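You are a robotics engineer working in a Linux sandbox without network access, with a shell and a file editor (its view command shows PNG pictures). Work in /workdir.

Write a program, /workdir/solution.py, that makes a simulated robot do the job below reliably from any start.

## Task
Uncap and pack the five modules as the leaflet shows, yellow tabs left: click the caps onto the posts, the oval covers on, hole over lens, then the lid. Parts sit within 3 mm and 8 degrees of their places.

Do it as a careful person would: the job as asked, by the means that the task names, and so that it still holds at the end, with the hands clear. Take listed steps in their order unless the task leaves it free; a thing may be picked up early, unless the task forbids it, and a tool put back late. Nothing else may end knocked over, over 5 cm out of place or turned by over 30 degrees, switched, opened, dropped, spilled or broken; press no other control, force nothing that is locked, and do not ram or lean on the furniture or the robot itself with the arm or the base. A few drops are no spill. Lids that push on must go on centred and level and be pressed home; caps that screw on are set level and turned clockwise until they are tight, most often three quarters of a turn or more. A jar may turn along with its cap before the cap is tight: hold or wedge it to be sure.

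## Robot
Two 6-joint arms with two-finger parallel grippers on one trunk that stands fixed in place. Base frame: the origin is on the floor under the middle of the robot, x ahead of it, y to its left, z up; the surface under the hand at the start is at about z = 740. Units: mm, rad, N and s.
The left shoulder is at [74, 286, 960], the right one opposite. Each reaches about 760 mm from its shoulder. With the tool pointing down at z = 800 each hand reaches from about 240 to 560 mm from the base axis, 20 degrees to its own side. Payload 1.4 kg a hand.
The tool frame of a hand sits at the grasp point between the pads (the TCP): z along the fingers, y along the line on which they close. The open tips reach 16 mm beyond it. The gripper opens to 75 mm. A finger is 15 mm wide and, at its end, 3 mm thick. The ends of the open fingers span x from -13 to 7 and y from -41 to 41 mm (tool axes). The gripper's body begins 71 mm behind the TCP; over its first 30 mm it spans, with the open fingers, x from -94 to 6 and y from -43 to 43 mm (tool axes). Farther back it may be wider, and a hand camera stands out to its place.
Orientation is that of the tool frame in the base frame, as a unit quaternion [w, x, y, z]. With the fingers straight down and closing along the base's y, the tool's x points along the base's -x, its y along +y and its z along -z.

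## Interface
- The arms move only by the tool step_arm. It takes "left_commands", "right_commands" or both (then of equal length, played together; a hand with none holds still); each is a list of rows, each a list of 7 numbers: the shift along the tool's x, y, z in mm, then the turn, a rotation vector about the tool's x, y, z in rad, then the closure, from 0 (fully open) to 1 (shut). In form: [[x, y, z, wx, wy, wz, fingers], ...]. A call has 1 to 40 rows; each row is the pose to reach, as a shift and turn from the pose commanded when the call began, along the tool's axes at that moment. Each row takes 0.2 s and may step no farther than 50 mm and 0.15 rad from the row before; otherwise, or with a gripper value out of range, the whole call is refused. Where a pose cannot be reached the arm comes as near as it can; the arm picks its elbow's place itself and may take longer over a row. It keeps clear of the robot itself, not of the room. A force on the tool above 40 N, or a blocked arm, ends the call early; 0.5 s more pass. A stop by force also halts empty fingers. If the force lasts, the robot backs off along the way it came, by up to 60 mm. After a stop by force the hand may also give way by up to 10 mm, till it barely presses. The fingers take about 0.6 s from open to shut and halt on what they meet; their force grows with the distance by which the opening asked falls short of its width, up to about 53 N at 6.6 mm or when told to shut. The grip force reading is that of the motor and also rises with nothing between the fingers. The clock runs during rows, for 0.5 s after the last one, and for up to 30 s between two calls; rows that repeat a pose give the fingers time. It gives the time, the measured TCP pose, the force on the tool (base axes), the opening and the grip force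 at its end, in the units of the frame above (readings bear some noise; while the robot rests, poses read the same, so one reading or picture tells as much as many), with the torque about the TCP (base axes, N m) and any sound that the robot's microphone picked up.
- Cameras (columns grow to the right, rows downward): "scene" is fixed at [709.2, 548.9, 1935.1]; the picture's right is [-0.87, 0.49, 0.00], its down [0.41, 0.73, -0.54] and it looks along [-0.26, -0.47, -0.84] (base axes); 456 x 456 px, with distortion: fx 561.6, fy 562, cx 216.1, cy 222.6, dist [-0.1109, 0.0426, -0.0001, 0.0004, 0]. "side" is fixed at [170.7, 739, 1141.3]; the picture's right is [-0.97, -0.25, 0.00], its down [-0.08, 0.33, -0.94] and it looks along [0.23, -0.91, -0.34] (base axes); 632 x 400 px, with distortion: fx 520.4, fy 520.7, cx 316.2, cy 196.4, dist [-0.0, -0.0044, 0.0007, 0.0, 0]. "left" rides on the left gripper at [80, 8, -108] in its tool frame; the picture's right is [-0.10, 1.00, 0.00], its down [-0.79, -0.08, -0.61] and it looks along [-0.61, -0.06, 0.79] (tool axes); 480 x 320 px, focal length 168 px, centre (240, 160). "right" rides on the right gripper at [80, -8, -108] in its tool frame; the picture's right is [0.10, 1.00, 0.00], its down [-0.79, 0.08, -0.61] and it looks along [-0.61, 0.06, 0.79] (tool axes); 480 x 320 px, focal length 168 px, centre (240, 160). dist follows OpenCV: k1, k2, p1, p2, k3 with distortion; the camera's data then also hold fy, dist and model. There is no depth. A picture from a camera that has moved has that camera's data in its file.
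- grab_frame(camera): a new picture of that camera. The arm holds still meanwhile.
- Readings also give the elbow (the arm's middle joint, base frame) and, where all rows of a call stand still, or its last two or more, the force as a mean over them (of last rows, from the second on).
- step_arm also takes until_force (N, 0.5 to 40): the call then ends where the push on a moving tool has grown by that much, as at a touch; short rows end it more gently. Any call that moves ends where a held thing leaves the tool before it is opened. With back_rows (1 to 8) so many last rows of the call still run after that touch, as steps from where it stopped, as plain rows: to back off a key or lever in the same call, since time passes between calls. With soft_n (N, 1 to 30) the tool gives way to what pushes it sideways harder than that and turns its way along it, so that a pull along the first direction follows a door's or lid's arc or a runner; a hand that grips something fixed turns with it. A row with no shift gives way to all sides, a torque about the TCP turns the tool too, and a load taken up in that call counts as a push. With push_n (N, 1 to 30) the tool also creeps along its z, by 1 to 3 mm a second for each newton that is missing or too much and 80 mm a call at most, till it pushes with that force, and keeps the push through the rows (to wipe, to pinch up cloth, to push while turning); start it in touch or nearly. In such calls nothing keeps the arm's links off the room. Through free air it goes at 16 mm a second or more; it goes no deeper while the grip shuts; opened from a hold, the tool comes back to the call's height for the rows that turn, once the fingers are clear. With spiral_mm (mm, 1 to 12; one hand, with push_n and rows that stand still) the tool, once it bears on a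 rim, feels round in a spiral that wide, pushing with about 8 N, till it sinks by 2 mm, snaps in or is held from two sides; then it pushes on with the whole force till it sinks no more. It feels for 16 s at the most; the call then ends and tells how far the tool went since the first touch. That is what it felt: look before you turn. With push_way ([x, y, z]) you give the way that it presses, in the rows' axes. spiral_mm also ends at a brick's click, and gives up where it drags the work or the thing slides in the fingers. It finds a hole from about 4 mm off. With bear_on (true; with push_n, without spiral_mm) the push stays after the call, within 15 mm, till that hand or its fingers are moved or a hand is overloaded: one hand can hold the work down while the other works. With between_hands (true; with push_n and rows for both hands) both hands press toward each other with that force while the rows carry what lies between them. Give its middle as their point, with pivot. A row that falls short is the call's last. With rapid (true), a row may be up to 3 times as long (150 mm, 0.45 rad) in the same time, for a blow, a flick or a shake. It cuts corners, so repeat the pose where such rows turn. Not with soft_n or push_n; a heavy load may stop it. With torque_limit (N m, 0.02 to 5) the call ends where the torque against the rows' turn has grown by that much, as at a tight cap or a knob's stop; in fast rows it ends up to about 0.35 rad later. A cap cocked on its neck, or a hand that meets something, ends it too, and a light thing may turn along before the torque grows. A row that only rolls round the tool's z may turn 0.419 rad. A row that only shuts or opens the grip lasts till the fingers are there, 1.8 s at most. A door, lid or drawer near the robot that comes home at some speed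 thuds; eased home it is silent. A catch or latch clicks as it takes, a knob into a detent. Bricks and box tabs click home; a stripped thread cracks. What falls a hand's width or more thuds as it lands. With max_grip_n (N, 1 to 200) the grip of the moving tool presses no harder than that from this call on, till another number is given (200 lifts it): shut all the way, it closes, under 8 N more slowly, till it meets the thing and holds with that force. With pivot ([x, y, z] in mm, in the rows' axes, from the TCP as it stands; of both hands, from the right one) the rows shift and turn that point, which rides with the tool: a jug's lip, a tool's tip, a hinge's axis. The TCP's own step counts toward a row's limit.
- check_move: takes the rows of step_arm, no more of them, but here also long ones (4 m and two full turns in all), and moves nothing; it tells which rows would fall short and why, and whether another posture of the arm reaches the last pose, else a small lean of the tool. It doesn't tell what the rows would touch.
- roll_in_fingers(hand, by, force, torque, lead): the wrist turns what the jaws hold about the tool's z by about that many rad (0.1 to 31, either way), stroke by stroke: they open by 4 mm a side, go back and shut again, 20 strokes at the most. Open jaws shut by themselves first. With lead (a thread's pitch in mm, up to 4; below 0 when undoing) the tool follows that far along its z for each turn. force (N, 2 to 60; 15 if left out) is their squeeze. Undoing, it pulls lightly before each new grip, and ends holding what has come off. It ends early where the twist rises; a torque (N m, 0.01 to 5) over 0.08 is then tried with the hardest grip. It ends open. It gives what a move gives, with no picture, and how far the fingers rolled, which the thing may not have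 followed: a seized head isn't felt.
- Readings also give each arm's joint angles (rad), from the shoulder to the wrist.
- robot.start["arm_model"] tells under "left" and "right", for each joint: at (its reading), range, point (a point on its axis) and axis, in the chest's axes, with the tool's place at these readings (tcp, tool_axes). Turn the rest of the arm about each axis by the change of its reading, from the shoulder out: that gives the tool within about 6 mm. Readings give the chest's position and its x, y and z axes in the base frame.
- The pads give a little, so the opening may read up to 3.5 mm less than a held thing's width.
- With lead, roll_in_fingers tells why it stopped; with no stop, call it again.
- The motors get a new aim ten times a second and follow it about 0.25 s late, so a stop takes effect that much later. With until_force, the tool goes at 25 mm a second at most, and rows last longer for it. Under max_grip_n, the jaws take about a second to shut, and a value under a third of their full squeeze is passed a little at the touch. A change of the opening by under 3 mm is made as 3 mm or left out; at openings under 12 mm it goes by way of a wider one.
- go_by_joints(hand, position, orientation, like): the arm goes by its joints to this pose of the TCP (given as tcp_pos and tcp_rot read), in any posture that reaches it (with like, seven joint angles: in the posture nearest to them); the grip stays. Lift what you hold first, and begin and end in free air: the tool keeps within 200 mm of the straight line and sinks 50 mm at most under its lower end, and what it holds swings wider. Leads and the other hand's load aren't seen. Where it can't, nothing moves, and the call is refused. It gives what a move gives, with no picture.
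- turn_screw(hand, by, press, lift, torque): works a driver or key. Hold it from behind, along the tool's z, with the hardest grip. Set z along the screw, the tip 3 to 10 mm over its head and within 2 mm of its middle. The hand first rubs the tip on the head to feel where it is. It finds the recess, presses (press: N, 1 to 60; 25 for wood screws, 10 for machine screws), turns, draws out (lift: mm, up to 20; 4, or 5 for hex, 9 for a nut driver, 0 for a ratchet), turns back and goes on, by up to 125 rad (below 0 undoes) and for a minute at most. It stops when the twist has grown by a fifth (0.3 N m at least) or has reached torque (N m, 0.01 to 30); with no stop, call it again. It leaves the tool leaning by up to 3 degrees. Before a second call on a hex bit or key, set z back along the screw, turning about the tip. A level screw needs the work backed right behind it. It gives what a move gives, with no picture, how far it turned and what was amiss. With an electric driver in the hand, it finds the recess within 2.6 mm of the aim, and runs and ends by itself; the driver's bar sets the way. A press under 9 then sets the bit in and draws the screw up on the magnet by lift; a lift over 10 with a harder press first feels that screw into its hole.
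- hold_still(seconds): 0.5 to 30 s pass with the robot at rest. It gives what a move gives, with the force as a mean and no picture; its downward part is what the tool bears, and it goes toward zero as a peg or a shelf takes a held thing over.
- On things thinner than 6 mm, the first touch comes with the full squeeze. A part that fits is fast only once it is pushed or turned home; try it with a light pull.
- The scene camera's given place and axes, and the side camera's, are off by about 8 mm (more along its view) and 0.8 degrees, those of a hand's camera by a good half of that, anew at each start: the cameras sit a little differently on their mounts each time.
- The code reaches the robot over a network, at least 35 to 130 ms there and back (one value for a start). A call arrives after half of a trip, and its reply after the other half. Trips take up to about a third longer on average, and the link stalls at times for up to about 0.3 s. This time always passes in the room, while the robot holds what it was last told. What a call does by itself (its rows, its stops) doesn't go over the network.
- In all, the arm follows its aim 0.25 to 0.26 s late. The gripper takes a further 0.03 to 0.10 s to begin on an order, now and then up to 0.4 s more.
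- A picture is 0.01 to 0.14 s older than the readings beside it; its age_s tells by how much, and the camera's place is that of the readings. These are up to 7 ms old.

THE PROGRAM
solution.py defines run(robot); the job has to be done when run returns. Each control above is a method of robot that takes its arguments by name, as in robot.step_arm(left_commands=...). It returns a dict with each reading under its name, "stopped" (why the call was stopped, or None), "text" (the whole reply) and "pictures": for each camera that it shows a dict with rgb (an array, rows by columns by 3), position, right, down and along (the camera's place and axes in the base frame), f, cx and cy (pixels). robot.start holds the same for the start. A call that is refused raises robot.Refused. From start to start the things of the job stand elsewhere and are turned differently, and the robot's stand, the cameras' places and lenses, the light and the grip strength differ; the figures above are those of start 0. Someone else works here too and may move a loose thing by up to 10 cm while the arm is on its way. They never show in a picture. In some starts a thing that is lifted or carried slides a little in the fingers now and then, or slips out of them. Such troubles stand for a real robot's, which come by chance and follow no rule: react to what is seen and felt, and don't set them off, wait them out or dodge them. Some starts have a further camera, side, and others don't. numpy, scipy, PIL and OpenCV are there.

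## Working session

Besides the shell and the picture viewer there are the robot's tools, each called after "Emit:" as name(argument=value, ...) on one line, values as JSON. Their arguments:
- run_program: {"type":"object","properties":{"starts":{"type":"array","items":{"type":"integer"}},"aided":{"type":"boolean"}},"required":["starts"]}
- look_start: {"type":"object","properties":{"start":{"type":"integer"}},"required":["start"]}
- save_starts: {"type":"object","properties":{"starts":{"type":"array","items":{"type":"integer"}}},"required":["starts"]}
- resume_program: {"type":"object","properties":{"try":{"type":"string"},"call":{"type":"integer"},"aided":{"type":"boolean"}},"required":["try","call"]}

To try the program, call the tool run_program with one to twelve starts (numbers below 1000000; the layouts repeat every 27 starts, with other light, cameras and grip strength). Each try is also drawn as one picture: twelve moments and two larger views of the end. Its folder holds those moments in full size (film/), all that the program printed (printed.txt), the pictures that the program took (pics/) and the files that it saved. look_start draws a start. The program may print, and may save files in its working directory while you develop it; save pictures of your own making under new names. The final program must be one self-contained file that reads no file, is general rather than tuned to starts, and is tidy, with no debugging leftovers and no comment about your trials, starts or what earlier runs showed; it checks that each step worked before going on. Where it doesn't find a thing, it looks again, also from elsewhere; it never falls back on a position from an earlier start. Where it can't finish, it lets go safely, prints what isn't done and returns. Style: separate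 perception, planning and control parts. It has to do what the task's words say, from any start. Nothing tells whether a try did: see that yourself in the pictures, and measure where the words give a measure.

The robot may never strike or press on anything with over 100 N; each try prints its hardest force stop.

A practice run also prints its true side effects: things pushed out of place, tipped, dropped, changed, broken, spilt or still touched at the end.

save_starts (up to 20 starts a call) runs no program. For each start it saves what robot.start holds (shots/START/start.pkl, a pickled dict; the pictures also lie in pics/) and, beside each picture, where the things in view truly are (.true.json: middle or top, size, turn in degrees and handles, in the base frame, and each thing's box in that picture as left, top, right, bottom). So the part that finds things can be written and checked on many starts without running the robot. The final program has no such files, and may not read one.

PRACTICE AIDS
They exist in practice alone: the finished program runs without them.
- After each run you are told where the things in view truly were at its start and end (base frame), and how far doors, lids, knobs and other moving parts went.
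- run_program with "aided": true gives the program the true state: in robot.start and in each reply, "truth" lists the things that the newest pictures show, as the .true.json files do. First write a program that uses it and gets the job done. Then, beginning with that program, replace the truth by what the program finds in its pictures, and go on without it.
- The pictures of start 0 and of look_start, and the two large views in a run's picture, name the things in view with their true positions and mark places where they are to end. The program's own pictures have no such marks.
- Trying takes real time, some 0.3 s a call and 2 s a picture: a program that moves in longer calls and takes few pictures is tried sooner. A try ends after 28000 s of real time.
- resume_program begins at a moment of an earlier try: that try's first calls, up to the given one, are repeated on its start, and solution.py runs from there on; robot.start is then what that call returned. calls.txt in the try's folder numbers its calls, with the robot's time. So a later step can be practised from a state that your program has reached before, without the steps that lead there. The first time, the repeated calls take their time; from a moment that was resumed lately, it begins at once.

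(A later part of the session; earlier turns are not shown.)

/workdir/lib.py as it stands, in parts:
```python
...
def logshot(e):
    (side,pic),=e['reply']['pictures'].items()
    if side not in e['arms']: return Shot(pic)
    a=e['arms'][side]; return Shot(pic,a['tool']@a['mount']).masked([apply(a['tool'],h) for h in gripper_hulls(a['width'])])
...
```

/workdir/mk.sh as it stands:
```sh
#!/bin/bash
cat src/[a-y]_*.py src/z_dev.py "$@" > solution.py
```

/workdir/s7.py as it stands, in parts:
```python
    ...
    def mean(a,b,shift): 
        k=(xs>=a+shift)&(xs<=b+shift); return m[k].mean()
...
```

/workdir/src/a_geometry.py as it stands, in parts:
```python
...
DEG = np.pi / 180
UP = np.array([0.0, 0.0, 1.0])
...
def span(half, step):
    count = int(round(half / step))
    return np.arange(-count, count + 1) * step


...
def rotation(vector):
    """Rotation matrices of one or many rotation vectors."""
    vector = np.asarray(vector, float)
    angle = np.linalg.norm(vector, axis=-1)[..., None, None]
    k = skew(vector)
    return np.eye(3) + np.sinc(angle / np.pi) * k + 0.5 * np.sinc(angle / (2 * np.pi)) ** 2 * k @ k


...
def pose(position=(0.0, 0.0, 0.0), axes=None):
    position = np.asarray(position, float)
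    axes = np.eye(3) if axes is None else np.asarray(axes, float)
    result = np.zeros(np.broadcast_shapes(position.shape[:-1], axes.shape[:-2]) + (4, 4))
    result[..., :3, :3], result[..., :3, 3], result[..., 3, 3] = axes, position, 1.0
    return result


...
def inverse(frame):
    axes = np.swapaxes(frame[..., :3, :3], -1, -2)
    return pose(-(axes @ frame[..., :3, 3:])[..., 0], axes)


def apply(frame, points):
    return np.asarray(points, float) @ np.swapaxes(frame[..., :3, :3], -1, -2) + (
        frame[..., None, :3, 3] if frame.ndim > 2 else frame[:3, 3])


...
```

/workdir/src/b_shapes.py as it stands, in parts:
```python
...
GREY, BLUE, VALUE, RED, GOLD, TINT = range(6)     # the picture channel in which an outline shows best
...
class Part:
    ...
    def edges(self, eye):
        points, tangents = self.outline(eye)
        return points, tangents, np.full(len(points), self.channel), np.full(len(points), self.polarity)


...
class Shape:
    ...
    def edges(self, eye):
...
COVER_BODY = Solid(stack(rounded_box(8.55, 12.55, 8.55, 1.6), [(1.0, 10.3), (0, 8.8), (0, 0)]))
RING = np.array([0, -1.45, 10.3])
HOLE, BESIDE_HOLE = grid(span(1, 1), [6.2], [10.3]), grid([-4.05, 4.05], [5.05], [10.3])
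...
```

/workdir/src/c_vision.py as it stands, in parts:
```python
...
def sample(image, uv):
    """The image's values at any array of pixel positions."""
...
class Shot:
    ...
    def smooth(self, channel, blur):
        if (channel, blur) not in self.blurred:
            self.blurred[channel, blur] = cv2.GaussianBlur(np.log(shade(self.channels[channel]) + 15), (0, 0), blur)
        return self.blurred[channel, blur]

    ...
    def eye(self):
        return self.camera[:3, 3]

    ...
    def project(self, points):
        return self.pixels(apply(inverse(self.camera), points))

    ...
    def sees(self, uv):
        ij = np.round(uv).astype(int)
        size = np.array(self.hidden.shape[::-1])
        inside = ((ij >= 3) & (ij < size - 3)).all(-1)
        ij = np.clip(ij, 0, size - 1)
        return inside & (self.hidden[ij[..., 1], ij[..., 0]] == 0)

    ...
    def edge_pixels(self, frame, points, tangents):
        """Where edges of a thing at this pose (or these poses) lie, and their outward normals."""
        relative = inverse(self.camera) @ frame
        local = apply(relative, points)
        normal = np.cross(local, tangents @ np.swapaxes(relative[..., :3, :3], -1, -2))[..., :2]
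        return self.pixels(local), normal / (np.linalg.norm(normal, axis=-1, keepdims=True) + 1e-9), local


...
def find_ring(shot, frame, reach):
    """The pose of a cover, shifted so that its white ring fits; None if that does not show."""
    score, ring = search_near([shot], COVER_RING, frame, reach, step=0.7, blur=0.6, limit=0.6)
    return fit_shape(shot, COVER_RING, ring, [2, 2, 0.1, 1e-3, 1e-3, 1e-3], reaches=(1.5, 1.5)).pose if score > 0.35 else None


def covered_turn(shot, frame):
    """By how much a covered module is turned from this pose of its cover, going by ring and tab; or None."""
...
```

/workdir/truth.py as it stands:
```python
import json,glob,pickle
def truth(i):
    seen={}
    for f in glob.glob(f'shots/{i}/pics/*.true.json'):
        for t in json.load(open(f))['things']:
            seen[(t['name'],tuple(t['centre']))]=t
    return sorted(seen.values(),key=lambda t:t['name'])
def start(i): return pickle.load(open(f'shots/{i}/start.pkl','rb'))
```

```bash
cd /workdir; sed -n 336,685p src/g_skills.py
```

```text
    def push(self, arm, force, point, shares=(0.3, 0.55, 0.8, 1.0)):
        """Push harder and harder; true if something snapped on or popped off."""
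        base, lead, last, clicks = arm.aim_q, arm.force_lead(force, point), 0.0, self.link.clicks
        for share in shares:
            aims = base + np.outer([(last + share) / 2, share, share, share], lead)
            reply = arm.send(arm.spaced(np.clip(aims, arm.q - arm.BLOCKED, arm.q + arm.BLOCKED)))
            last = share
            dbg('    push %.0f' % (share * np.linalg.norm(force)), arm.force, arm.tool[:3, 3], arm.width)  # DEV
            if self.link.clicks != clicks or reply["stopped"]:
                break
        return self.link.clicks != clicks

    def relax(self, arm):
        """Ease off a push, slowly at the end: an arm that springs back would pull at its load."""
        arm.send(arm.spaced(arm.q + np.outer(np.linspace(0.9, 0, 9) ** 2, arm.aim_q - arm.q)))
        self.carry_along()

    def holding(self, arm, goal, height=0.0):
        """The tool's pose with the load this high over its goal."""
        return raised(goal @ inverse(arm.load_pose), height)

    def lower_onto(self, arm, goal):
        """Stand the load on a spot; false if something turns out to lie there."""
        thing = arm.load
        if not thing.kind.long:
            self.travel(arm, self.planner.side_views(arm, self.holding(arm, goal), behind=True)[0])
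            if self.scene.note_strangers(self.look(arm).masked([thing.hull], 4), goal[:3, 3]):
                return False
        self.travel(arm, self.holding(arm, goal, 28))
        self.feel_load(arm)
        with contextlib.suppress(Trouble):
            self.check_load(arm)
        self.move(arm, self.holding(arm, goal, -3), 25)
        self.relax(arm)
        dbg('    stands', (thing.pose - goal)[:3, 3])  # DEV
        if thing.place[2] < goal[2, 3] + 7:
            return True
        self.scene.strangers.append(Block(goal, thing.kind.size[0] + 12, thing.kind.size[1] + 12, 20))
        self.move(arm, raised(arm.tool, 20), 30, 0)
        return False

    def set_down(self, arm, goal):
        """Leave the load on this spot, or on another if that is taken."""
        thing = arm.load
        self.stand_by(self.planner.other(arm))
        goals = (self.planner.parking(arm) if attempt else goal for attempt in range(4))
        goal = next((goal for goal in goals if self.lower_onto(arm, goal)), None)
        if goal is None:
            raise Trouble(f"there is no free spot for the {thing.kind.name}")
        self.let_go(arm)
        thing.pose, thing.propped = flat_pose(*thing.place[:2], goal[2, 3], yaw_of(thing.pose)), False
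        self.move(arm, raised(arm.tool, 40))
        self.recognise(arm, thing)

    def lay_down(self, arm):
        """Get rid of the load, whichever way up it is held, close over a free spot."""
        self.stand_by(self.planner.other(arm))
        tool, spots = arm.station(0.0, 330, 900), self.planner.free_spots(arm.load)[0][:, :3, 3]
        spot = spots[np.linalg.norm(spots - tool[:3, 3], axis=1).argmin()]
        tool = pose(spot, tool[:3, :3])
        tool = raised(tool, spot[2] - self.planner.lowest(arm, tool) - 6)
        self.travel(arm, tool)
        self.let_go(arm)
        self.move(arm, raised(arm.tool, 40))

    def find_foot(self, arm, spot):
        """Stand the load on a known floor for a moment: one camera cannot tell how deep in the fingers it sits."""
        thing = arm.load
        self.travel(arm, self.holding(arm, spot, 12))
        self.check_load(arm)
        self.move(arm, self.holding(arm, spot, -6), 15)
        ray = thing.place - self.look(arm).eye
        error = ray * (spot[2, 3] - thing.place[2]) / ray[2]
        dbg('    foot', error, 'tips %.1f' % (hand_points(arm.tool, arm.width)[:, 2].min() - spot[2, 3]), arm.force)  # DEV
        if np.linalg.norm(error) < 6:
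            arm.load_pose = inverse(arm.tool) @ shifted(thing.pose, error)
        self.move(arm, raised(arm.tool, 26), 40, 0)

    def take_aim(self, arm, goal, aside, below):
        """Hold the load square, where a dip will take it into the mouth of its seat; gives that mouth.

        A module below it is loose in its pocket, so its place is taken from every new picture.
        """
        kind, seating, mouth = arm.load.kind, SEATINGS[arm.load.kind], goal
        tilt, gap = hook(kind, inverse(arm.load_pose)), 6.0 if kind is COVER else 4.5
        for attempt in range(7):
            shot = self.check_load(arm)
            if below:
                tracked = track_tab(shot, below.pose)
                below.pose = below.pose if tracked is None else tracked
                goal = raised(below.pose, COVER_ON_MODULE)
            mouth, point = raised(goal, seating.entry) @ pose([*(aside * seating.leeway), 0]), arm.load_pose[:3, 3]
            start = self.holding(arm, shifted(mouth, -gap * arm.downward(point)) @ tilt)
            if not arm.reaches(start):
                raise Trouble(f"the {arm.side} hand cannot hold the {kind.name} square to its seat")
            if np.linalg.norm((start - arm.tool)[:3, 3]) > 4.5:
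                self.move(arm, raised(start, 1), 30)
                continue
            square = arm.settle(start, 1.0, 4, (0.12, 0.12, 0.12, *np.repeat(seating.squareness, (2, 1))))
            if arm.aim_dip(point, mouth, gap, seating.leeway) and (square or attempt > 3):
                break
        return mouth

    def work_in(self, arm, goal, below=None):
        """Dip the load gently into its seat, or a little beside that if it does not go in, and push it down."""
        thing, seating, clicks = arm.load, SEATINGS[arm.load.kind], self.link.clicks
        for attempt, aside in enumerate(FEELING):
            if attempt == 0 or below and attempt % 3 == 0:
                if below:
                    self.check_seat(arm, below)
                over = raised(below.pose, COVER_ON_MODULE) if below else goal
                self.travel(arm, self.holding(arm, over @ hook(thing.kind, inverse(arm.load_pose)), seating.entry + 18))
            n = _logged.n  # DEV
            mouth = self.take_aim(arm, goal, aside, below)
            checkpoint(self, arm=arm.side, goal=goal) if not aside.any() else 0  # DEV
            arm.dip(arm.load_pose[:3, 3], mouth[2, 3] - (5.5 if thing.kind is COVER else 4.0))
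            if self.link.clicks > clicks:
                return
            self.check_load(arm)
            dbg('    DIP', thing.kind.name, aside, 'calls', _logged.n - n, (pose_step(inverse(mouth) @ thing.pose) / [1, 1, 1, DEG, DEG, DEG]).round(1), '%.1f' % (thing.footing - mouth[2, 3]), pair(thing.place) if below else '')  # DEV
            if thing.footing < mouth[2, 3] - seating.inside and self.push_in(arm, goal):
                return
            self.move(arm, raised(arm.tool, max(mouth[2, 3] - thing.place[2], 0) + 6), 20)
        raise Trouble(f"the {thing.kind.name} finds no way into its seat")

    def push_in(self, arm, goal):
        """Take the load the rest of the way; true if it clicks or is seen to be down."""
        thing, force, clicks = arm.load, SEATINGS[arm.load.kind].push, self.link.clicks
        self.move(arm, self.holding(arm, goal, -1), 12)
        if self.link.clicks == clicks:
            self.push(arm, -force * UP, thing.place, (0.3, 0.5, 0.7, 0.85, 1.0) if force > 5 else (1.0,))
        self.relax(arm)
        try:
            self.check_load(arm)
        except Trouble:
            if self.link.clicks == clicks:
                raise
        dbg('    DOWN', thing.kind.name, (pose_step(inverse(goal) @ thing.pose) / [1, 1, 1, DEG, DEG, DEG]).round(1), '%.1f' % (thing.footing - goal[2, 3]), self.link.clicks - clicks)  # DEV
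        return self.link.clicks > clicks or thing.footing < goal[2, 3] + 0.45 * SEATINGS[thing.kind].entry

    def centre(self, arm, goal):
        """Hold a covered module just clear in the middle of its pocket: let go under a push, it would flick round."""
        with contextlib.suppress(Trouble):
            for _ in range(3):
                arm.settle(self.holding(arm, goal, 1.0), 0.9, 5)
                self.check_load(arm)
                dbg('    centred', (pose_step(inverse(goal) @ arm.load.pose) / [1, 1, 1, DEG, DEG, DEG]).round(1))  # DEV
                off = inverse(goal) @ arm.load.pose
                if np.linalg.norm(off[:2, 3]) < 1.3 and abs(yaw_of(off)) < 2 * DEG:
                    return

    def measure_turn(self, arm, cover):
        """By how much a covered module is turned in its pocket; if it seems to be, a second view is taken."""
        turns, eyes = [], []
        for aside in (0, -20, -35):
            if self.view(arm, cover.place, 145, self.planner.square_on(arm, cover.place) + aside * DEG, 28 * DEG, tried=eyes):
                shot = self.look(arm)
                eyes.append(shot.eye)
                turns += [turn for turn in [covered_turn(shot, cover.pose)] if turn is not None]
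                dbg('    TURN', _logged.n, cover.seat, aside, np.array(turns) / DEG, pair(cover.place))  # DEV
            if len(turns) > 1 or turns and abs(turns[0]) < 3.5 * DEG:
                break
        return np.mean(turns) if turns else 0.0

    def straighten(self, cover):
        """Take a covered module once more if it has turned in its pocket, and set it right; true if it had turned."""
        goal = cover.pose = self.scene.seat_pose(COVER, cover.seat)
        plan = self.planner.retake(cover)
        if plan.arm is None:
            return False
        arm, grip = plan.arm, plan.grasp.grips
        self.stand_by(self.planner.other(arm))
        arm.closure = 1 - plan.grasp.openings / Arm.OPEN
        if abs(self.measure_turn(arm, cover)) < 4.5 * DEG:
            return False
        self.travel(arm, raised(goal @ grip, 18))
        ring = find_ring(self.look(arm), goal, 4)
        cover.pose = goal if ring is None else ring
        self.descend(arm, cover.pose @ grip, 1.2)
        arm.settle(cover.pose @ grip, 0.8)
        self.close_on(arm, cover, 25)
        try:
            arm.load_pose = inverse(COVER.squared(inverse(arm.load_pose)))
            arm.settle(self.holding(arm, goal, 0.8), 0.8, 5)
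        finally:
            self.let_go(arm)
            cover.pose = goal
        self.move(arm, raised(arm.tool, 25), 60, 0)
        return True

    def measure_lid(self, arm):
        """See exactly how the clear lid sits in the fingers: it shows best before a red tray."""
        for tool in self.planner.over_tray(arm):
            self.travel(arm, tool)
            self.feel_load(arm)
            frame = gauge_lid(self.look(arm), arm.load.pose)
            if frame is not None:
                dbg('    gauged', pose_step(inverse(arm.load.pose) @ frame) / [1, 1, 1, DEG, DEG, DEG])  # DEV
                arm.load_pose = inverse(arm.tool) @ frame
                return

    def hover(self, arm, goal, height):
        """Hold the lid exactly over its seat, where there is but a millimetre of play."""
        self.travel(arm, self.holding(arm, goal, height + 32))
        self.look(arm)
        self.move(arm, self.holding(arm, goal, height + 1), 20)
        for _ in range(5):
            self.look(arm)
            if arm.settle(self.holding(arm, goal, height), 0.45, 8, (1, 1, 0.3, 20, 20, 70)):
                break
        self.feel_load(arm)
        self.carry_along()
        dbg('    hovers', pose_step(inverse(goal) @ arm.load.pose) / [1, 1, 1, DEG, DEG, DEG])  # DEV
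        checkpoint(self, arm=arm.side, goal=goal)  # DEV

    def press_home(self, thing, wipe=0):
        """Press on the top of a thing with the shut finger tips; true if it clicked.

        With wipe (1 or -1) the tips first draw it lightly to and fro along its length, for it to drop into place.
        """
        plan, top = self.planner.press(thing), thing.level
        if plan.arm is None:
            raise Trouble(f"no hand can press the {thing.kind.name} home")
        arm, clicks, point = plan.arm, self.link.clicks, apply(top, thing.kind.height * UP)
        self.stand_by(self.planner.other(arm))
        arm.closure = 1.0
        self.travel(arm, raised(top @ plan.grasp.grips, 14))
        self.look(arm)
        self.move(arm, top @ plan.grasp.grips, 20)
        light = 6.0 * abs(wipe)
        for change in [-light * UP] + [wipe * sideways * top[:3, 0] for sideways in (6.0, -14.0, 8.0)] if wipe else ():
            self.push(arm, change, point, (0.5, 1.0))
        if self.link.clicks == clicks:
            self.push(arm, (light - SEATINGS[thing.kind].push) * UP, point)
        self.relax(arm)
        self.move(arm, raised(arm.tool, 25), 60, 0)
        return self.link.clicks > clicks

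    # ---- from hand to hand

    def join(self, holder, kind, shape, squeeze):
        """Let the other hand take hold of the holder's load from the far side, where it shows this shape."""
        thing, taker = holder.load, self.planner.other(holder)
        place, grasp = self.planner.meeting(holder, Grasps.facing(kind, inverse(holder.load_pose)))
        side = -np.sign(grasp.grips[2, 2])
        dbg('  meeting', place[:3, 3], place[:3, 2])  # DEV
        self.travel(holder, place @ inverse(holder.load_pose))
        self.check_load(holder)
        seen = Thing(kind, thing.pose)
        seen.doubt([4, 4, 3, 0.01, 0.01, 0.2])

        def waiting(behind, aside=0.0):
            return seen.pose @ pose(behind * side * UP + aside) @ grasp.grips

        def see(reach, turns=(0.0,)):
            before = seen.pose
            if not seen.refine(self.look(taker, True), reach, turns, shape):
                raise Trouble(f"the {taker.side} hand does not see the {thing.kind.name} in the other")
            grasp.grips = flat_pose(0, 0, 0, -yaw_of(inverse(before) @ seen.pose)) @ grasp.grips
            dbg('    taker sees', pose_step(inverse(thing.pose) @ seen.pose) / [1, 1, 1, DEG, DEG, DEG], np.sqrt(np.diag(seen.covariance))[:3])  # DEV

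        taker.closure = 1 - grasp.openings / Arm.OPEN
        self.travel(taker, waiting(45))
        with self.backing_off(taker):
            see(12, np.arange(0, np.pi, 10 * DEG) if shape is CONTACTS else [0.0])
            corner = min(apply(grasp.grips, [TIP_CORNER, TIP_CORNER * [-1, 1, 1]]), key=lambda corner: side * corner[2])
            overlap, centred = side * ((0.0 if side < 0 else kind.height) - corner[2]), corner * [-1, -1, 0]
            self.move(taker, waiting(overlap + 10, centred))
            see(3)

            in_holder = inverse(holder.tool) @ seen.pose
            taker.set_width(12)
            self.move(taker, waiting(overlap - 7, centred), 20)
            gap = side * (inverse(holder.tool @ in_holder) @ taker.tool - grasp.grips)[2, 3] - overlap
            dbg('    touch: gap %.1f' % gap, 'holder moved', (holder.tool @ in_holder - seen.pose)[:3, 3], taker.force, holder.force)  # DEV
            in_holder = in_holder @ pose(side * gap * UP)
            seen.pose = holder.tool @ in_holder
            self.move(taker, waiting(overlap + 8, centred), 40, 0)
            taker.set_width(grasp.openings)

            seen.pose = holder.tool @ in_holder
            seen.doubt([2, 2, 0.3, 0.005, 0.005, 0.03])
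            see(3)
            self.move(taker, waiting(0), 25)
            taker.settle(waiting(0), 1.0)
            self.feel_load(holder)
            self.close_on(taker, seen, squeeze)
        return seen

    @contextlib.contextmanager
    def backing_off(self, arm):
        """If anything goes wrong near the other hand, this one draws back the way it came."""
        try:
            yield
        except Trouble:
            self.draw_back(arm, -arm.tool[:3, 2])
            raise

    def draw_back(self, arm, way, distance=45.0):
        self.move(arm, shifted(arm.tool, distance * way), 50, 0)

    def pull_apart(self, holder, taker):
        """Draw the holder's part off the taker's, along the axis of the latter."""
        axis, before = taker.load.pose[:3, 2], holder.tool - taker.tool
        popped = self.push(holder, 50 * axis, holder.load.place, (0.11, 0.22, 0.33, 0.45, 0.6, 0.8, 1.0))
        if not popped and ((holder.tool - taker.tool - before)[:3, 3] @ axis < 12 or taker.width < 18):
            self.relax(holder)
            self.let_go(taker, 8)
            self.draw_back(taker, -axis)
            raise Trouble("the cap does not come off")
        self.draw_back(holder, axis)

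    def hand_back(self, giver):
        """Pass a module that is held from below to the other hand, in the postures in which they met."""
        module, taker = giver.load, self.planner.other(giver)
        give, take = (arm.tool_at(*self.met[arm.side]) for arm in (giver, taker))
        place = give @ giver.load_pose
        axis = place[:3, 2]
        take = place @ self.planner.square_grip(taker, MODULE, place, inverse(place) @ take)
        taker.closure = 1 - 48 / Arm.OPEN
        self.stand_by(taker)
        self.travel(giver, shifted(give, -20 * axis), 0)
        self.move(giver, give)
        giver.settle(give)
        self.feel_load(giver)
        self.travel(taker, shifted(take, 60 * axis))
        with self.backing_off(taker):
            self.move(taker, shifted(take, 20 * axis), 50)
            taker.settle(shifted(take, 20 * axis), 1.5, 4)
            before = module.pose
            module.find_front(self.look(taker, True))
            giver.load_pose = giver.load_pose @ inverse(before) @ module.pose
            self.close_on_head(taker, module, take, axis)
        self.let_go(giver, 8)
        self.draw_back(giver, -axis)
        self.stand_by(giver)
        return taker

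    def close_on_head(self, arm, module, grip, axis):
        """Take a module by its head; where the fingers meet its wider base, they try again farther out."""
        for out in (1.0, 3.0, 5.0, 7.0, 9.0, -2.0):
            self.move(arm, shifted(grip, out * axis), 25)
            arm.settle(shifted(grip, out * axis), 1.0, 5)
            self.carry_along()
            with contextlib.suppress(Trouble):
                self.close_on(arm, module, MODULE.squeeze)
                tips = CAPPED.low + 0.5 if out == 1 else MODULE.low     # after a miss they are just above the base
                arm.load_pose = arm.load_pose @ pose((apply(inverse(arm.load_pose), TIP_CORNER)[2] - tips) * UP)
                return
        raise Trouble("the fingers do not close on the module's head")
```

```bash
cd /workdir; grep -n "TAB_BIAS" src/*; sed -n '/^def find_ring/,/^def gauge_lid/p' src/c_vision.py | head -90; sed -n '/    def retake/,/    def press/p' src/e_plan.py; sed -n '/    def easiest/,/^    def [a-z]*(/p' src/e_plan.py | head -30; sed -n '/    def view/,/    def side_views/p' src/e_plan.py; sed -n '/    def square_on/,/^$/p' src/e_plan.py
```

```text
src/b_shapes.py:315:TAB_BIAS = 1.3 * DEG        # by how much farther round the module the tab seems to lie beside a cover
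src/c_vision.py:399:    return np.angle(seen / due) - TAB_BIAS if abs(abs(seen) - abs(due)) < 1.6 else None
def find_ring(shot, frame, reach):
    """The pose of a cover, shifted so that its white ring fits; None if that does not show."""
    score, ring = search_near([shot], COVER_RING, frame, reach, step=0.7, blur=0.6, limit=0.6)
    return fit_shape(shot, COVER_RING, ring, [2, 2, 0.1, 1e-3, 1e-3, 1e-3], reaches=(1.5, 1.5)).pose if score > 0.35 else None


def covered_turn(shot, frame):
    """By how much a covered module is turned from this pose of its cover, going by ring and tab; or None."""
    ring = find_ring(shot, frame, 6)
    module = None if ring is None else track_tab(shot, raised(ring, -COVER_ON_MODULE))
    if module is None:
        return None
    seen, due = (complex(*(tab - RING)[:2]) for tab in (apply(inverse(ring) @ module, TAB), TAB))
    return np.angle(seen / due) - TAB_BIAS if abs(abs(seen) - abs(due)) < 1.6 else None


def find_face(shots, frame, reach):
    """The pose of a cover in a pocket, whose outline is lost in the shade, from its ring and its hole; or None."""
    turns = pose(RING, rotation(np.arange(0, TURN, 3 * DEG)[:, None] * UP)) @ pose(-RING)
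    scores, rings = 0.0, []
    for shot in shots:
        ring = find_ring(shot, frame, reach)
        if ring is not None:
            rings.append(ring)
            hole, beside = (sample(shot.smooth(GREY, 0.6), shot.project(apply(ring @ turns, points)))
                            for points in (HOLE, BESIDE_HOLE))
            scores += beside.min(1) - hole.mean(1)
    return rings[0] @ turns[scores.argmax()] if len(rings) > len(shots) / 2 else None


def face_up(shot, kind, frame):
    """Whether a cap shows its top, or a cover its white ring, rather than its hollow side."""
    frames = np.array([frame, frame @ HALF_TURN])
    if kind is CAP:
        return contrast(shot, kind.shape.parts[1], frames, 0.6, 1.0).max() >= 0.06
    frames = (frames[:, None] @ pose(grid(span(0.6, 0.6), span(0.6, 0.6), [0]))).reshape(-1, 4, 4)
    spokes = rotation(np.outer(np.arange(16) * TURN / 16, UP))[:, :, 0]
    ring, around = (sample(shot.channels[GREY], shot.project(apply(frames, RING + radius * spokes))) for radius in (3.6, 6.0))
    return np.median(ring - around, axis=1).max() > 0.04


def ring_evidence(shot, frame):
    """Above zero if a cover's white ring, which lies off its middle, is where the pose has it; below if opposite."""
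    outline = fit_shape(shot, COVER_BODY, frame, [2, 2, 1, 1e-3, 1e-3, 0.1], reaches=(2, 1.5))
    rings = contrast(shot, COVER_RING, np.array([outline.pose, outline.pose @ HALF_TURN]), blur=0.6, limit=1.0)
    return (rings[0] - rings[1]) * outline.share

    def retake(self, cover):
        """The best way to take a cover that sits on its module, square to its flats."""
        grasps = Grasps.of(COVER)
        return self.easiest(cover, grasps[np.abs(COVER.askew(grasps.grips)) < DEG])

    def easiest(self, thing, grasps):
        options = [(arm, self.take_costs(arm, thing, grasps)) for arm in self.arms if arm.load is None]
        return min((Carry(costs.min(), arm, grasps[costs.argmin()]) for arm, costs in options if np.isfinite(costs).any()),
                   key=lambda plan: plan.cost, default=Carry())

    def meeting(self, holder, takes):
        """Where in the air the other hand can best take the holder's load: its pose and which grip."""
        taker, upright = self.other(holder), inverse(holder.load_pose)[2, 2] < 0
        toward = holder.chain.mirror * (1 if upright else -1)
        x, bearing, tilt, spin = grid([340, 380], span(40 * DEG, 10 * DEG), np.arange(55, 110, 7.5) * DEG,
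                                      np.arange(0, TURN, 10 * DEG)).T
        axes = rotation(np.outer(bearing, UP)) @ rotation(np.outer(-toward * tilt, [1, 0, 0])) @ rotation(np.outer(spin, UP))
        frames = pose(np.column_stack([x, 0 * x, 870 + 0 * x]), axes)
        held = self.strain(holder, frames @ inverse(holder.load_pose))
        frames, held = frames[np.isfinite(held)], held[np.isfinite(held)]
        back = pose([0, 0, -60 if upright else 60])
        total = held[:, None] + takes.costs + np.maximum(self.strain(taker, frames[:, None] @ takes.grips),
                                                         self.strain(taker, frames[:, None] @ back @ takes.grips))
        place, k = np.unravel_index(np.argsort(total, axis=None)[:200], total.shape)
        total, blocks = total[place, k], self.scene.blocks([holder.load]) + [TABLE] + ROBOT_BODY
        for grips in (inverse(holder.load_pose), takes.grips[k], back @ takes.grips[k]):
            total += 4 * np.maximum(1 - self.gaps(frames[place] @ grips, 45.0, blocks).min(0) / 30, 0) ** 2
        if not len(total) or total.min() > 8:
            raise Trouble("the hands find no place to meet")
        return frames[place[total.argmin()]], takes[k[total.argmin()]]

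    def square_grip(self, arm, kind, place, grip):
        """The grip, turned about the thing's axis so that the pads meet its flat sides well enough."""
        turns = span(180 * DEG, 5 * DEG)
        grips = pose(axes=rotation(turns[:, None] * UP)) @ grip
        tools = np.array([place @ grips, place @ pose(60 * UP) @ grips])
        costs = self.strain(arm, tools).max(0) + 0.5 * np.abs(turns) + (kind.askew(grips) / (25 * DEG)) ** 2
        blocks = self.scene.blocks(self.scene.things) + self.scene.floors() + [TABLE] + ROBOT_BODY
        return grips[(costs + 4 * np.maximum(1 - self.gaps(tools[0], 40.0, blocks).min(0) / 30, 0) ** 2).argmin()]

    # ---- looking

    def view(self, arm, target, distance, turn=0.0, lean=0.0, off=16 * DEG, tried=()):
        """A tool pose from which the camera sees the target, as near to the wishes as may be but from a new side, or None."""
        turns, leans = grid(span(90 * DEG, 15 * DEG), np.arange(-20, 51, 5) * DEG).T
        bearing = np.arctan2(*(target - arm.chain.base)[1::-1])
        tilt = rotation(np.outer(leans, [np.sin(bearing), -np.cos(bearing), 0]))
        axes = tilt @ rotation(np.outer(bearing + turns, UP)) @ FINGERS_DOWN
        tools = pose(target - distance * axes @ [-np.sin(off), 0, np.cos(off)] - axes @ arm.mount[:3, 3], axes)
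        costs = self.strain(arm, tools) + self.cramped(arm, tools) + np.abs(turns - turn) + 2 * np.abs(leans - lean)
        costs += sum(3 * (np.linalg.norm((tools @ arm.mount)[:, :3, 3] - eye, axis=1) < distance / 4) for eye in tried)
        blocks = self.scene.blocks([arm.load]) + ROBOT_BODY + hand_blocks(self.other(arm))
        costs[self.gaps(tools, arm.width, blocks).min(0) < 20] = np.inf
        costs[hand_points(tools, arm.width)[..., 2].min(-1) < SAFE_Z - 10] = np.inf
        return tools[costs.argmin()] if np.isfinite(costs.min()) else None

    def square_on(self, arm, target):
        """The turn of a view that looks straight across the plate."""
        return yaw_of(self.scene.plate) - np.arctan2(*(target - arm.chain.base)[1::-1])

    def side_views(self, arm, tool, behind=False):
        """Poses above and beside a grasp, or rather behind it, the best first, for a close look at its place."""
        tools = raised(tool, 60) @ pose([[0, 35, 0], [0, -35, 0], [-45, 0, 0], [0, 0, 0]])
        gaps = self.gaps(tools, arm.width if behind else 60.0, self.scene.blocks(self.scene.things) + ROBOT_BODY).min(0)
        strain = np.minimum(self.strain(arm, tools), 50)
        costs = strain + np.minimum(self.cramped(arm, tools), 50) + np.maximum(15 - gaps, 0)
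        order = np.argsort(costs + 2 * strain + [0, 0, -3 if behind else 1.5, 2])
        return tools[order[(costs[order] < 12) | (np.arange(len(tools)) == 0)]]

    # ---- ways

    def lowest(self, arm, tools):
        """The height of the lowest point of the hand, or of its load with a margin."""
        hand = hand_points(tools, arm.width)[..., 2].min(-1)
        if arm.load is None:
            return hand
        return np.minimum(hand, apply(tools @ arm.load_pose, arm.load.kind.corners)[..., 2].min(-1) - 8)

    def aloft(self, arm, tools):
        return shifted(tools, np.maximum(SAFE_Z - self.lowest(arm, tools), 0)[..., None] * UP)

    def clearance(self, arm, tools, blocks):
        """The least distance, in these poses, between the hand and the blocks, and between its load and the robot."""
        gaps = [self.gaps(tools, arm.width, blocks).min()]
        if arm.load:
            gaps += [block.distance(apply(tools @ arm.load_pose, arm.load.kind.corners)).min() for block in ROBOT_BODY]
        return min(gaps)

    def route(self, arm, goal):
        """Postures that take the hand up, across and down to the goal, clear of everything."""
        here, there = self.aloft(arm, arm.tool), self.aloft(arm, goal)
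        first, last = arm.joints_for(here), arm.joints_for(there)
        blocks = self.scene.blocks(self.scene.things) + ROBOT_BODY + hand_blocks(self.other(arm))
        enough = min(15.0, self.clearance(arm, np.array([here, there]), blocks) - 1)
        detours = [[]] + [[arm.joints_for(arm.station(bearing, radius, height)) * [1, 1, 1, 1, 1, 0] + share * np.eye(6)[5]
                           for bearing, share in stops]
                          for radius, height in ((330, 860), (280, 950))
                          for stops in ([((first[0] + last[0]) / 2, (first[5] + last[5]) / 2)], [(first[0], first[5])],
                                        [(last[0], last[5])], [(first[0], first[5]), (last[0], last[5])])]
        outward = -0.15 * np.eye(6)[0]
        detours += [[first + outward, *stops] for stops in detours] + [[*stops, last + outward] for stops in detours]
        best, widest = None, -np.inf
        for stops in detours:
            knots = [first, *stops, last]
            path = np.vstack([np.linspace(a, b, int(np.abs(b - a).max() / 0.09) + 2)[1:] for a, b in zip(knots[:-1], knots[1:])])
            tools = arm.tool_at(path, 0.0)
            sagging = self.lowest(arm, tools) < SAFE_Z - 1
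            tools = self.aloft(arm, tools)
            path[sagging] = arm.joints_for(tools[sagging]) if sagging.any() else path[sagging]
            gap = min(self.clearance(arm, tools, blocks), self.gaps(arm.chain.forward(path), arm.width, ROBOT_BODY).min())
            if gap > widest:
                best, widest = path, gap
            if gap >= enough:
                break
        if widest < min(enough - 3, 0):
            raise Trouble(f"the {arm.side} hand finds no free way")
        ends = [arm.joints_for(between(a, b, np.linspace(0, 1, int(abs(b[2, 3] - a[2, 3]) / 20) + 2)[1:]))
                for a, b in ((arm.tool, here), (there, goal))]
        return np.vstack([ends[0], ends[0][-1:], best, best[-1:], ends[1]])
    def easiest(self, thing, grasps):
        options = [(arm, self.take_costs(arm, thing, grasps)) for arm in self.arms if arm.load is None]
        return min((Carry(costs.min(), arm, grasps[costs.argmin()]) for arm, costs in options if np.isfinite(costs).any()),
                   key=lambda plan: plan.cost, default=Carry())

    def meeting(self, holder, takes):
    def view(self, arm, target, distance, turn=0.0, lean=0.0, off=16 * DEG, tried=()):
        """A tool pose from which the camera sees the target, as near to the wishes as may be but from a new side, or None."""
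        turns, leans = grid(span(90 * DEG, 15 * DEG), np.arange(-20, 51, 5) * DEG).T
        bearing = np.arctan2(*(target - arm.chain.base)[1::-1])
        tilt = rotation(np.outer(leans, [np.sin(bearing), -np.cos(bearing), 0]))
        axes = tilt @ rotation(np.outer(bearing + turns, UP)) @ FINGERS_DOWN
        tools = pose(target - distance * axes @ [-np.sin(off), 0, np.cos(off)] - axes @ arm.mount[:3, 3], axes)
        costs = self.strain(arm, tools) + self.cramped(arm, tools) + np.abs(turns - turn) + 2 * np.abs(leans - lean)
        costs += sum(3 * (np.linalg.norm((tools @ arm.mount)[:, :3, 3] - eye, axis=1) < distance / 4) for eye in tried)
        blocks = self.scene.blocks([arm.load]) + ROBOT_BODY + hand_blocks(self.other(arm))
        costs[self.gaps(tools, arm.width, blocks).min(0) < 20] = np.inf
        costs[hand_points(tools, arm.width)[..., 2].min(-1) < SAFE_Z - 10] = np.inf
        return tools[costs.argmin()] if np.isfinite(costs.min()) else None

    def square_on(self, arm, target):
        """The turn of a view that looks straight across the plate."""
        return yaw_of(self.scene.plate) - np.arctan2(*(target - arm.chain.base)[1::-1])

    def side_views(self, arm, tool, behind=False):
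    def square_on(self, arm, target):
        """The turn of a view that looks straight across the plate."""
        return yaw_of(self.scene.plate) - np.arctan2(*(target - arm.chain.base)[1::-1])
```

```bash
cd /workdir; sed -n '/    def find_small/,/^    def find_long/p' src/d_scene.py | head -70; grep -n "strangers" src/d_scene.py; ls -t *.py | head -20; cat e31.py
```

```text
    def find_small(self, shots, kinds):
        """Look for modules, caps and covers of these kinds, and take the clearest of them for the missing ones."""
        ground = Map(*WITHIN_SIGHT, TABLE_Z + 14)
        hulls = [apply(self.leaflet, LEAFLET.corners)] if self.leaflet is not None else []
        shots = [shot.masked(hulls) for shot in shots]
        taken = [thing.place for thing in self.things if not thing.kind.long]
        posts = [(self.plate @ post)[:3, 3] for post in POSTS]
        tried, found = [], []
        for spot in (spot for shot in shots[::-1] if kinds for spot in ground.dark_spots(shot)):
            if self.on_bench(spot, -25) and apart(spot, taken + posts, 17) and apart(spot, tried, 5):
                tried.append(spot)
                frame = flat_pose(*spot[:2], self.floor_at(spot))
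                thing = self.identify(self.nearest(shots, frame), frame, kinds)
                if thing and apart(thing.place, taken, 15) and apart(thing.place, posts, 11 + thing.kind.size[0]):
                    found.append(thing)
                    taken.append(thing.place)
        dbg('   found', [(t.kind.name, round(float(t.score), 2)) for t in found], 'of', len(tried))  # DEV
        for thing in sorted(found, key=lambda thing: -thing.score):
            if thing.kind.upright in self.missing():
                self.things.append(thing)

    def note_strangers(self, shot, place):
        """Look for small things that someone has put near this place; true if there are any."""
        known = [thing.place for thing in self.things if not thing.kind.long and thing.place[2] < place[2] + 30]
        count = len(self.strangers)
        for spot in Map(place[:2] - 90, place[:2] + 90, place[2] + 10).dark_spots(shot):
            if np.hypot(*(spot - place)[:2]) < 42 and apart(spot, known, 15):
                found = self.identify([shot], flat_pose(*spot[:2], self.floor_at(spot)), SMALL_KINDS)
                dbg('    stranger', spot, found and (found.kind.name, found.score))  # DEV
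                self.strangers += [found.block] if found and found.score > 0.2 else []
        return len(self.strangers) > count

    def identify(self, shots, frame, kinds, reach=9.0):
        """The small thing of one of these kinds that shows best near the frame, or None."""
        outlines = dict.fromkeys(kind if kind in TOPPLED else kind.upright for kind in kinds if shots)
        perches = [0, BLISTER.height - POCKET_FLOOR] if self.blister_under(frame[:3, 3]) else [0]
        if COVER in outlines and len(perches) > 1:
            face = find_face(shots, flat_pose(*frame[:2, 3], self.floor_at(frame[:3, 3])), reach)
            if face is not None and self.pocket_walls(face[:3, 3]).distance(apply(face, COVER_BODY.corners)).min() > -4.5:
                return Thing(COVER, face, score=0.5)
        found = [self.find_as(kind, shots, frame, reach, perch) for kind, perch in itertools.product(outlines, perches)]
        for thing in filter(None, found):   # half a capped module looks much like a bare one, or like a cap
            thing.score *= 0.7 if thing.kind.upright in (CAP, MODULE) and CAPPED in kinds else 1
            thing.kinds = kinds
        return max(filter(None, found), key=lambda thing: thing.score, default=None)

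    def find_as(self, kind, shots, frame, reach, perch):
        """A thing with the outline of this kind near the frame, this high above the floor, or None."""
        shape, toppled = kind.shape.parts[0] if kind in TWO_FACED else kind.shape, kind in TOPPLED
        period, step = (kind.period, 12 * DEG) if toppled else (np.pi * bool(kind.period), 20 * DEG)
        turns = np.arange(0, period + 1e-3, step)
        frame = flat_pose(*frame[:2, 3], self.floor_at(frame[:3, 3]) + perch, yaw_of(frame))
        if toppled:
            frame = search_near(shots[:1], shape, frame, reach, turns, 1.5, blur=0.8)[1]
            reach, turns = 4.5, span(step, step)
        starts = [search_near([shot], shape, frame, reach, turns, 1.5, blur=0.8)[1] for shot in shots]
        starts = [flat_pose(*start[:2, 3], self.floor_at(start[:3, 3]) + perch, yaw_of(start)) for start in starts]
        scores, fits = zip(*[match(shot, shape, start, toppled) for shot, start in zip(shots, starts)])
        best, score = int(np.argmax(scores)), np.mean(scores) * (0.9 if toppled else 1) * (0.8 if perch else 1)
        if score < 0.12 or fits[best].share < (0.6 if toppled else 0.72):
            return None
        if kind in TWO_FACED and not any(face_up(shot, kind, fit.pose) for shot, fit in zip(shots, fits)):
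            kind = TWO_FACED[kind]
        thing = Thing(kind, fits[best].pose, score=score)
        thing.find_front(shots[best])
        return thing
125:        self.strangers = []     # the room taken by what has turned up where nothing was known to be
219:        blocks = [thing.block for thing in self.things if thing not in without] + self.tray_walls() + self.strangers
341:    def note_strangers(self, shot, place):
344:        count = len(self.strangers)
349:                self.strangers += [found.block] if found and found.score > 0.2 else []
350:        return len(self.strangers) > count
y12.py
y11.py
solution.py
y10.py
ed25.py
e31.py
y9.py
y8.py
y7.py
y6.py
y5.py
y4.py
y1.py
y3.py
y2.py
final.py
ed24.py
x39.py
ed23.py
x38.py
_centre = Hands.centre
_turns = itertools.cycle([8, -8, 0, -6, 6])
def centre(self, arm, goal):
    _centre(self, arm, goal @ flat_pose(0, 0, 0, next(_turns) * DEG))
Hands.centre = centre
import traceback, os
def only(job, kind, n=1):
    for _ in range(12):
        if not (job.free_seats(kind) or job.unfastened(kind)) or n == 0: return
        try: job.advance(kind); checkpoint(job)
        except Trouble as t: n -= 1; job.recover(t)
def guarded(f):
    try: f()
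    except Exception: dbg(traceback.format_exc()); print('EXC', traceback.format_exc()[-200:])
    finally: save_log()
def run(robot):
    job = Job(robot); start = int(os.getcwd().split('start')[-1].split('_')[0])
    def body():
        job.prepare(); checkpoint(job)
        if 270 <= start < 540: only(job, BLISTER, 3); only(job, LID, 1)
        else: job.work()
        job.finish(); print('calls', _logged.n, 'cpu %.0f' % time.process_time())
    guarded(body)
```

```bash
cd /workdir; cat y11.py; echo ------; cat y12.py; echo -----; cat y10.py; sed -n '/^def track_tab/,/^def find_ring/p' src/c_vision.py; sed -n 296,322p src/b_shapes.py
```

```text
from lib import *
L={e['n']:e for e in loadlog('069_start2060')}
for n in range(562,572):
    e=L[n]; r=e['reply']; a=e['args']
    print(n,e['name'],{k:(len(v) if isinstance(v,list) else v) for k,v in a.items()},r.get('heard'),r.get('time_s'))
    for s in('left','right'): print('    ',s,e['arms'][s]['tool'][:3,3],'z',e['arms'][s]['tool'][:3,2],'w',e['arms'][s]['width'],'F',r.get(s+'_force'),'aim-q',((e['arms'][s]['aim']-e['arms'][s]['q'])*1e3).round())
    print('    ',[(t['name'][:6],t['centre'],t['tilt']) for t in r.get('truth',[]) if t['centre'][2]>800])
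ims=[]
for n in (547,558,573,575,590,597):
    for k in range(n,n+4):
        if L[k]['name']=='grab_frame':
            (s,p),=L[k]['reply']['pictures'].items(); ims.append(cv2.resize((255*(p['rgb'][60:220,170:330,::-1]/255)**.6).astype(np.uint8),None,fx=2.5,fy=2.5,interpolation=cv2.INTER_CUBIC)); break
mont(ims,3,'v/a.png')
------
from lib import *
import re
out=[]; ims=[]
for d in sorted(glob.glob('runs/069_*')):
    lines=[l for l in open(d+'/dev.txt') if 'TURN' in l]
    if not lines: continue
    L={e['n']:e for e in loadlog(d[5:])}
    for l in lines:
        n=int(l.split()[1]); m=re.search(r'yaw (\S+) (\S+) tilt .* mod \[([^\]]*)\]',l); p=np.array(m[3].split(),float)+[.5,0,0]
        e=L[n]; (s,pic),=e['reply']['pictures'].items()
        out.append((d[5:],{**e,'reply':{'pictures':{s:dict(pic)}}},flat_pose(*p[:2],762.9,-90*DEG),int(m[1])+90,int(m[2])+90))
        if d[-4:] in('2052','2069'):
            shot=logshot(e); im=crop(shot,shot.project(p+[0,0,5]),22,5,gamma=.6); t=covered_turn(shot,out[-1][2])
            cv2.putText(im,'%d true %d seen %.1f'%(n,out[-1][4],np.nan if t is None else t/DEG),(2,12),0,.45,(0,255,255)); ims.append(im)
pickle.dump(out,open('turned.pkl','wb')); mont(ims,7,'v/a.png'); print(len(out))
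-----
from lib import *
import time
for d in sorted(glob.glob('runs/06[068]_*'))[::2]:
    cks=sorted(int(p.split('ck')[-1][:-4]) for p in glob.glob(d+'/ck*.pkl'))
    for n in cks[::-1]:
        job=pickle.load(open(f'{d}/ck{n}.pkl','rb'))[0]
        if not job.scene.seated(LID,0) and not any(a.load for a in job.arms): break
    t=time.time(); row=[]
    for s in range(5):
        c=job.scene.seated(COVER,s)
        if not c: continue
        p=job.planner.retake(c); row.append('%s %.1f l%.0f o%.0f'%(p.arm.side[0],p.cost,np.arccos(-p.grasp.grips[2,2])/DEG,p.grasp.openings) if p.arm else 'NONE')
    print(d[5:],row,'%.1f'%(time.time()-t))
def track_tab(shot, frame):
    """The pose of a module that has slid in its pocket, from its yellow tab; None if that does not show."""
    point, steps = apply(frame, TAB), grid(span(8, 0.4), span(8, 0.4))
    uv = shot.project(point) + steps * shot.focal / np.linalg.norm(shot.eye - point)
    red, green, blue = (np.maximum(sample(shot.rgb, uv), 1).T / 255) ** GAMMA
    yellow = red + green - 1.15 * blue * np.median((red + green) / blue)
    weights = np.clip(yellow / yellow.max() - 0.25, 0, 0.35) * (np.linalg.norm(steps - steps[yellow.argmax()], axis=1) < 6)
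    head = sample(shot.rgb, shot.project(apply(frame, grid([-3, 0, 3], [-5, 0, 5], [13, 18])))).mean(1)
    bright = np.percentile(red + green, 90)
    dark_head = (np.median(head) / 255) ** GAMMA <= 0.08 * bright
    if yellow.max() < 0.1 * bright or not 22 < np.count_nonzero(weights) < 260 or not dark_head:
        return None
    return shifted(frame, shot.on_plane(weights @ uv / weights.sum(), point[2]) - point)


def turn_about_tab(shot, frame):
    """The pose of a module whose tab is placed well, turned so that its head fits too; None if that does not show."""
    frames = frame @ pose(TAB, rotation(span(36 * DEG, DEG)[:, None] * UP)) @ pose(-TAB)
    uv, normals, _ = shot.edge_pixels(frames, *MODULE.seated.edges(apply(inverse(frame), shot.eye))[:2])
    if not uv.size:
        return None
    image = cv2.GaussianBlur(shot.channels[GREY], (0, 0), 0.6) ** 0.7
    outside, inside = sample(image, uv + normals), sample(image, uv - normals)
    scores = ((outside - inside) * shot.sees(uv)).mean(1) / np.percentile(outside, 90)
    return frames[max(scores.argmax() - 2, 0)] if scores.max() > 0.15 else None


def find_ring(shot, frame, reach):
NEST = flat_pose(-75.0, 0, PLATE_TOP, np.pi / 2)
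POSTS = [pose([0, POST_PITCH * k, PLATE_TOP]) for k in range(-2, 3)]
POST_HEIGHT, CAP_ON_POST, CAP_ON_MODULE = 17.9, 11.7, 11.0
POCKET_FLOOR, COVER_ON_MODULE, LID_ON_BLISTER = 1.0, 12.0, 5.5
BRACKET_CORNERS = np.array([(-22.5, 71), (-17.62, 71), (-17.62, 85.02), (17.62, 85.02),
                            (17.62, 71), (22.5, 71), (22.5, 89.9), (-22.5, 89.9)])
BRACKETS = Shape(*[Rim(polygon(side * BRACKET_CORNERS + NEST[:2, 3], 5.0), PLATE_TOP, PLATE_TOP + 5, GREY, DARK)
                   for side in (-1, 1)])
PLATE_RIM = Rim(rounded_box(67.64, 118.62, 0, 12.0, (-41.25, 0)), 0, PLATE_TOP, GREY, BRIGHT, far_side=True)
POST = Solid(stack(circle(12.62, 1.6), [(4.1, 17.85), (1.88, 15.6), (0, 9.1), (0, 0)]), 30, BLUE)
BARE_PLATE = Shape(PLATE_RIM, BRACKETS, *[Placed(POST, frame) for frame in POSTS])

CAP_BODY = stack(circle(12.29, 1.6), [(2.54, 10.6), (0.23, 6.4), (0, 5.0), (0, 0)])
CAP_DISC = Mark(circle(6.79, 2.0), 10.6, GREY, BRIGHT)
CAPPED_BODY = stack(circle(12.75, 1.6), [(2.75, 21.6), (0.44, 17.4), (0, 0)])
MODULE_BASE = stack(circle(12.5, 1.6), [(1.1, 10.5), (0, 7.8), (0, 0)])
MODULE_HEAD = Solid(stack(rounded_box(6.66, 10.3, 6.66, 1.6), [(0, 19.75), (0, 9)]))
CONTACTS = Mark(rounded_box(5.65, 3.08, 0, 1.4), 0, GOLD, BRIGHT, facing=-1)
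TAB = np.array([-12.3, -4.4, 8.5])
TAB_BIAS = 1.3 * DEG        # by how much farther round the module the tab seems to lie beside a cover
COVER_BODY = Solid(stack(rounded_box(8.55, 12.55, 8.55, 1.6), [(1.0, 10.3), (0, 8.8), (0, 0)]))
RING = np.array([0, -1.45, 10.3])
HOLE, BESIDE_HOLE = grid(span(1, 1), [6.2], [10.3]), grid([-4.05, 4.05], [5.05], [10.3])
COVER_RING = Mark(circle(4.41, 1.4, RING[:2]), 10.3, GREY, BRIGHT)
FLANGE = Mark(rounded_box(89.3, 21.95, 0, 6.0), 12, GREY, BRIGHT)
POCKETS = [flat_pose(POCKET_PITCH * k, 0, POCKET_FLOOR, np.pi) for k in range(-2, 3)]
POCKET_RIMS = [Mark(rounded_box(POCKET_HALF, POCKET_HALF, 8.2, 4.0, frame[:2, 3]), 12, GREY, DARK) for frame in POCKETS]
```

```bash
cd /workdir; ./mk.sh e21.py; cat > y13.py <<'E'
from lib import *
import lib
D=pickle.load(open('turned.pkl','rb'))
rows=[]
def hole_turn(shot, frame):
    ring=find_ring(shot,frame,6)
    if ring is None: return np.nan
    ts=span(20*DEG,DEG)
    turns = pose(RING, rotation(ts[:, None] * UP)) @ pose(-RING)
    hole, beside = (sample(shot.smooth(GREY, 0.6), shot.project(apply(ring @ turns, points))) for points in (HOLE, BESIDE_HOLE))
    return ts[(beside.mean(1)-hole.mean(1)).argmax()]/DEG
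def outline_turn(shot, frame):
    ring=find_ring(shot,frame,6)
    if ring is None: return np.nan
    ts=span(20*DEG,DEG)
    frames=ring @ pose(RING, rotation(ts[:, None] * UP)) @ pose(-RING)
    uv, normals, _ = shot.edge_pixels(frames, *COVER_BODY.edges(apply(inverse(ring), shot.eye))[:2])
    image = cv2.GaussianBlur(shot.channels[GREY], (0, 0), 0.6) ** 0.7
    outside, inside = sample(image, uv + normals), sample(image, uv - normals)
    sc=((outside - inside) * shot.sees(uv)).mean(1)
    return ts[sc.argmax()]/DEG
for run,e,frame,tc,tm in D:
    shot=logshot(e); t=covered_turn(shot,frame); eye=apply(inverse(frame),shot.eye)
    az=np.arctan2(eye[1],eye[0])/DEG; inc=np.arctan2(np.hypot(*eye[:2]),eye[2])/DEG
    rows.append((int(run[-4:]),e['n'],list(e['reply']['pictures'])[0][0],az,inc,np.linalg.norm(eye),tc,tm,np.nan if t is None else t/DEG,hole_turn(shot,frame),outline_turn(shot,frame)))
for r in sorted(rows,key=lambda r:r[3]): print('%d %d %s az %.0f inc %.0f d %.0f | true %d %d | tab %.1f hole %.0f outl %.0f'%r)
E
python y13.py
```

```text
Traceback (most recent call last):
  File "/workdir/y13.py", line 23, in <module>
    shot=logshot(e); t=covered_turn(shot,frame); eye=apply(inverse(frame),shot.eye)
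  File "/workdir/lib.py", line 24, in logshot
    a=e['arms'][side]; return Shot(pic,a['tool']@a['mount']).masked([apply(a['tool'],h) for h in gripper_hulls(a['width'])])
                              ~~~~^^^^^^^^^^^^^^^^^^^^^^^^^^
  File "/workdir/src/c_vision.py", line 37, in __init__
    rgb = np.ascontiguousarray(picture["rgb"], np.uint8)
ValueError: invalid literal for int() with base 10: b'\x89PNG\r\n\x1a\n\x00\x00\x00\rIHDR\x00\x00\x01\xe0\x00\x00\x01@\x08\x02\x00\x00\x00\xeb\xaa8,\x00\x00 \x00IDATx\x01<\xdd\xc9\x97m\xd9q\xdf\xf7\x9b\xb7\xcd\xccW}\x11@\xa1\x00\xd0 PE\x10\x80\x00\n"A\
```

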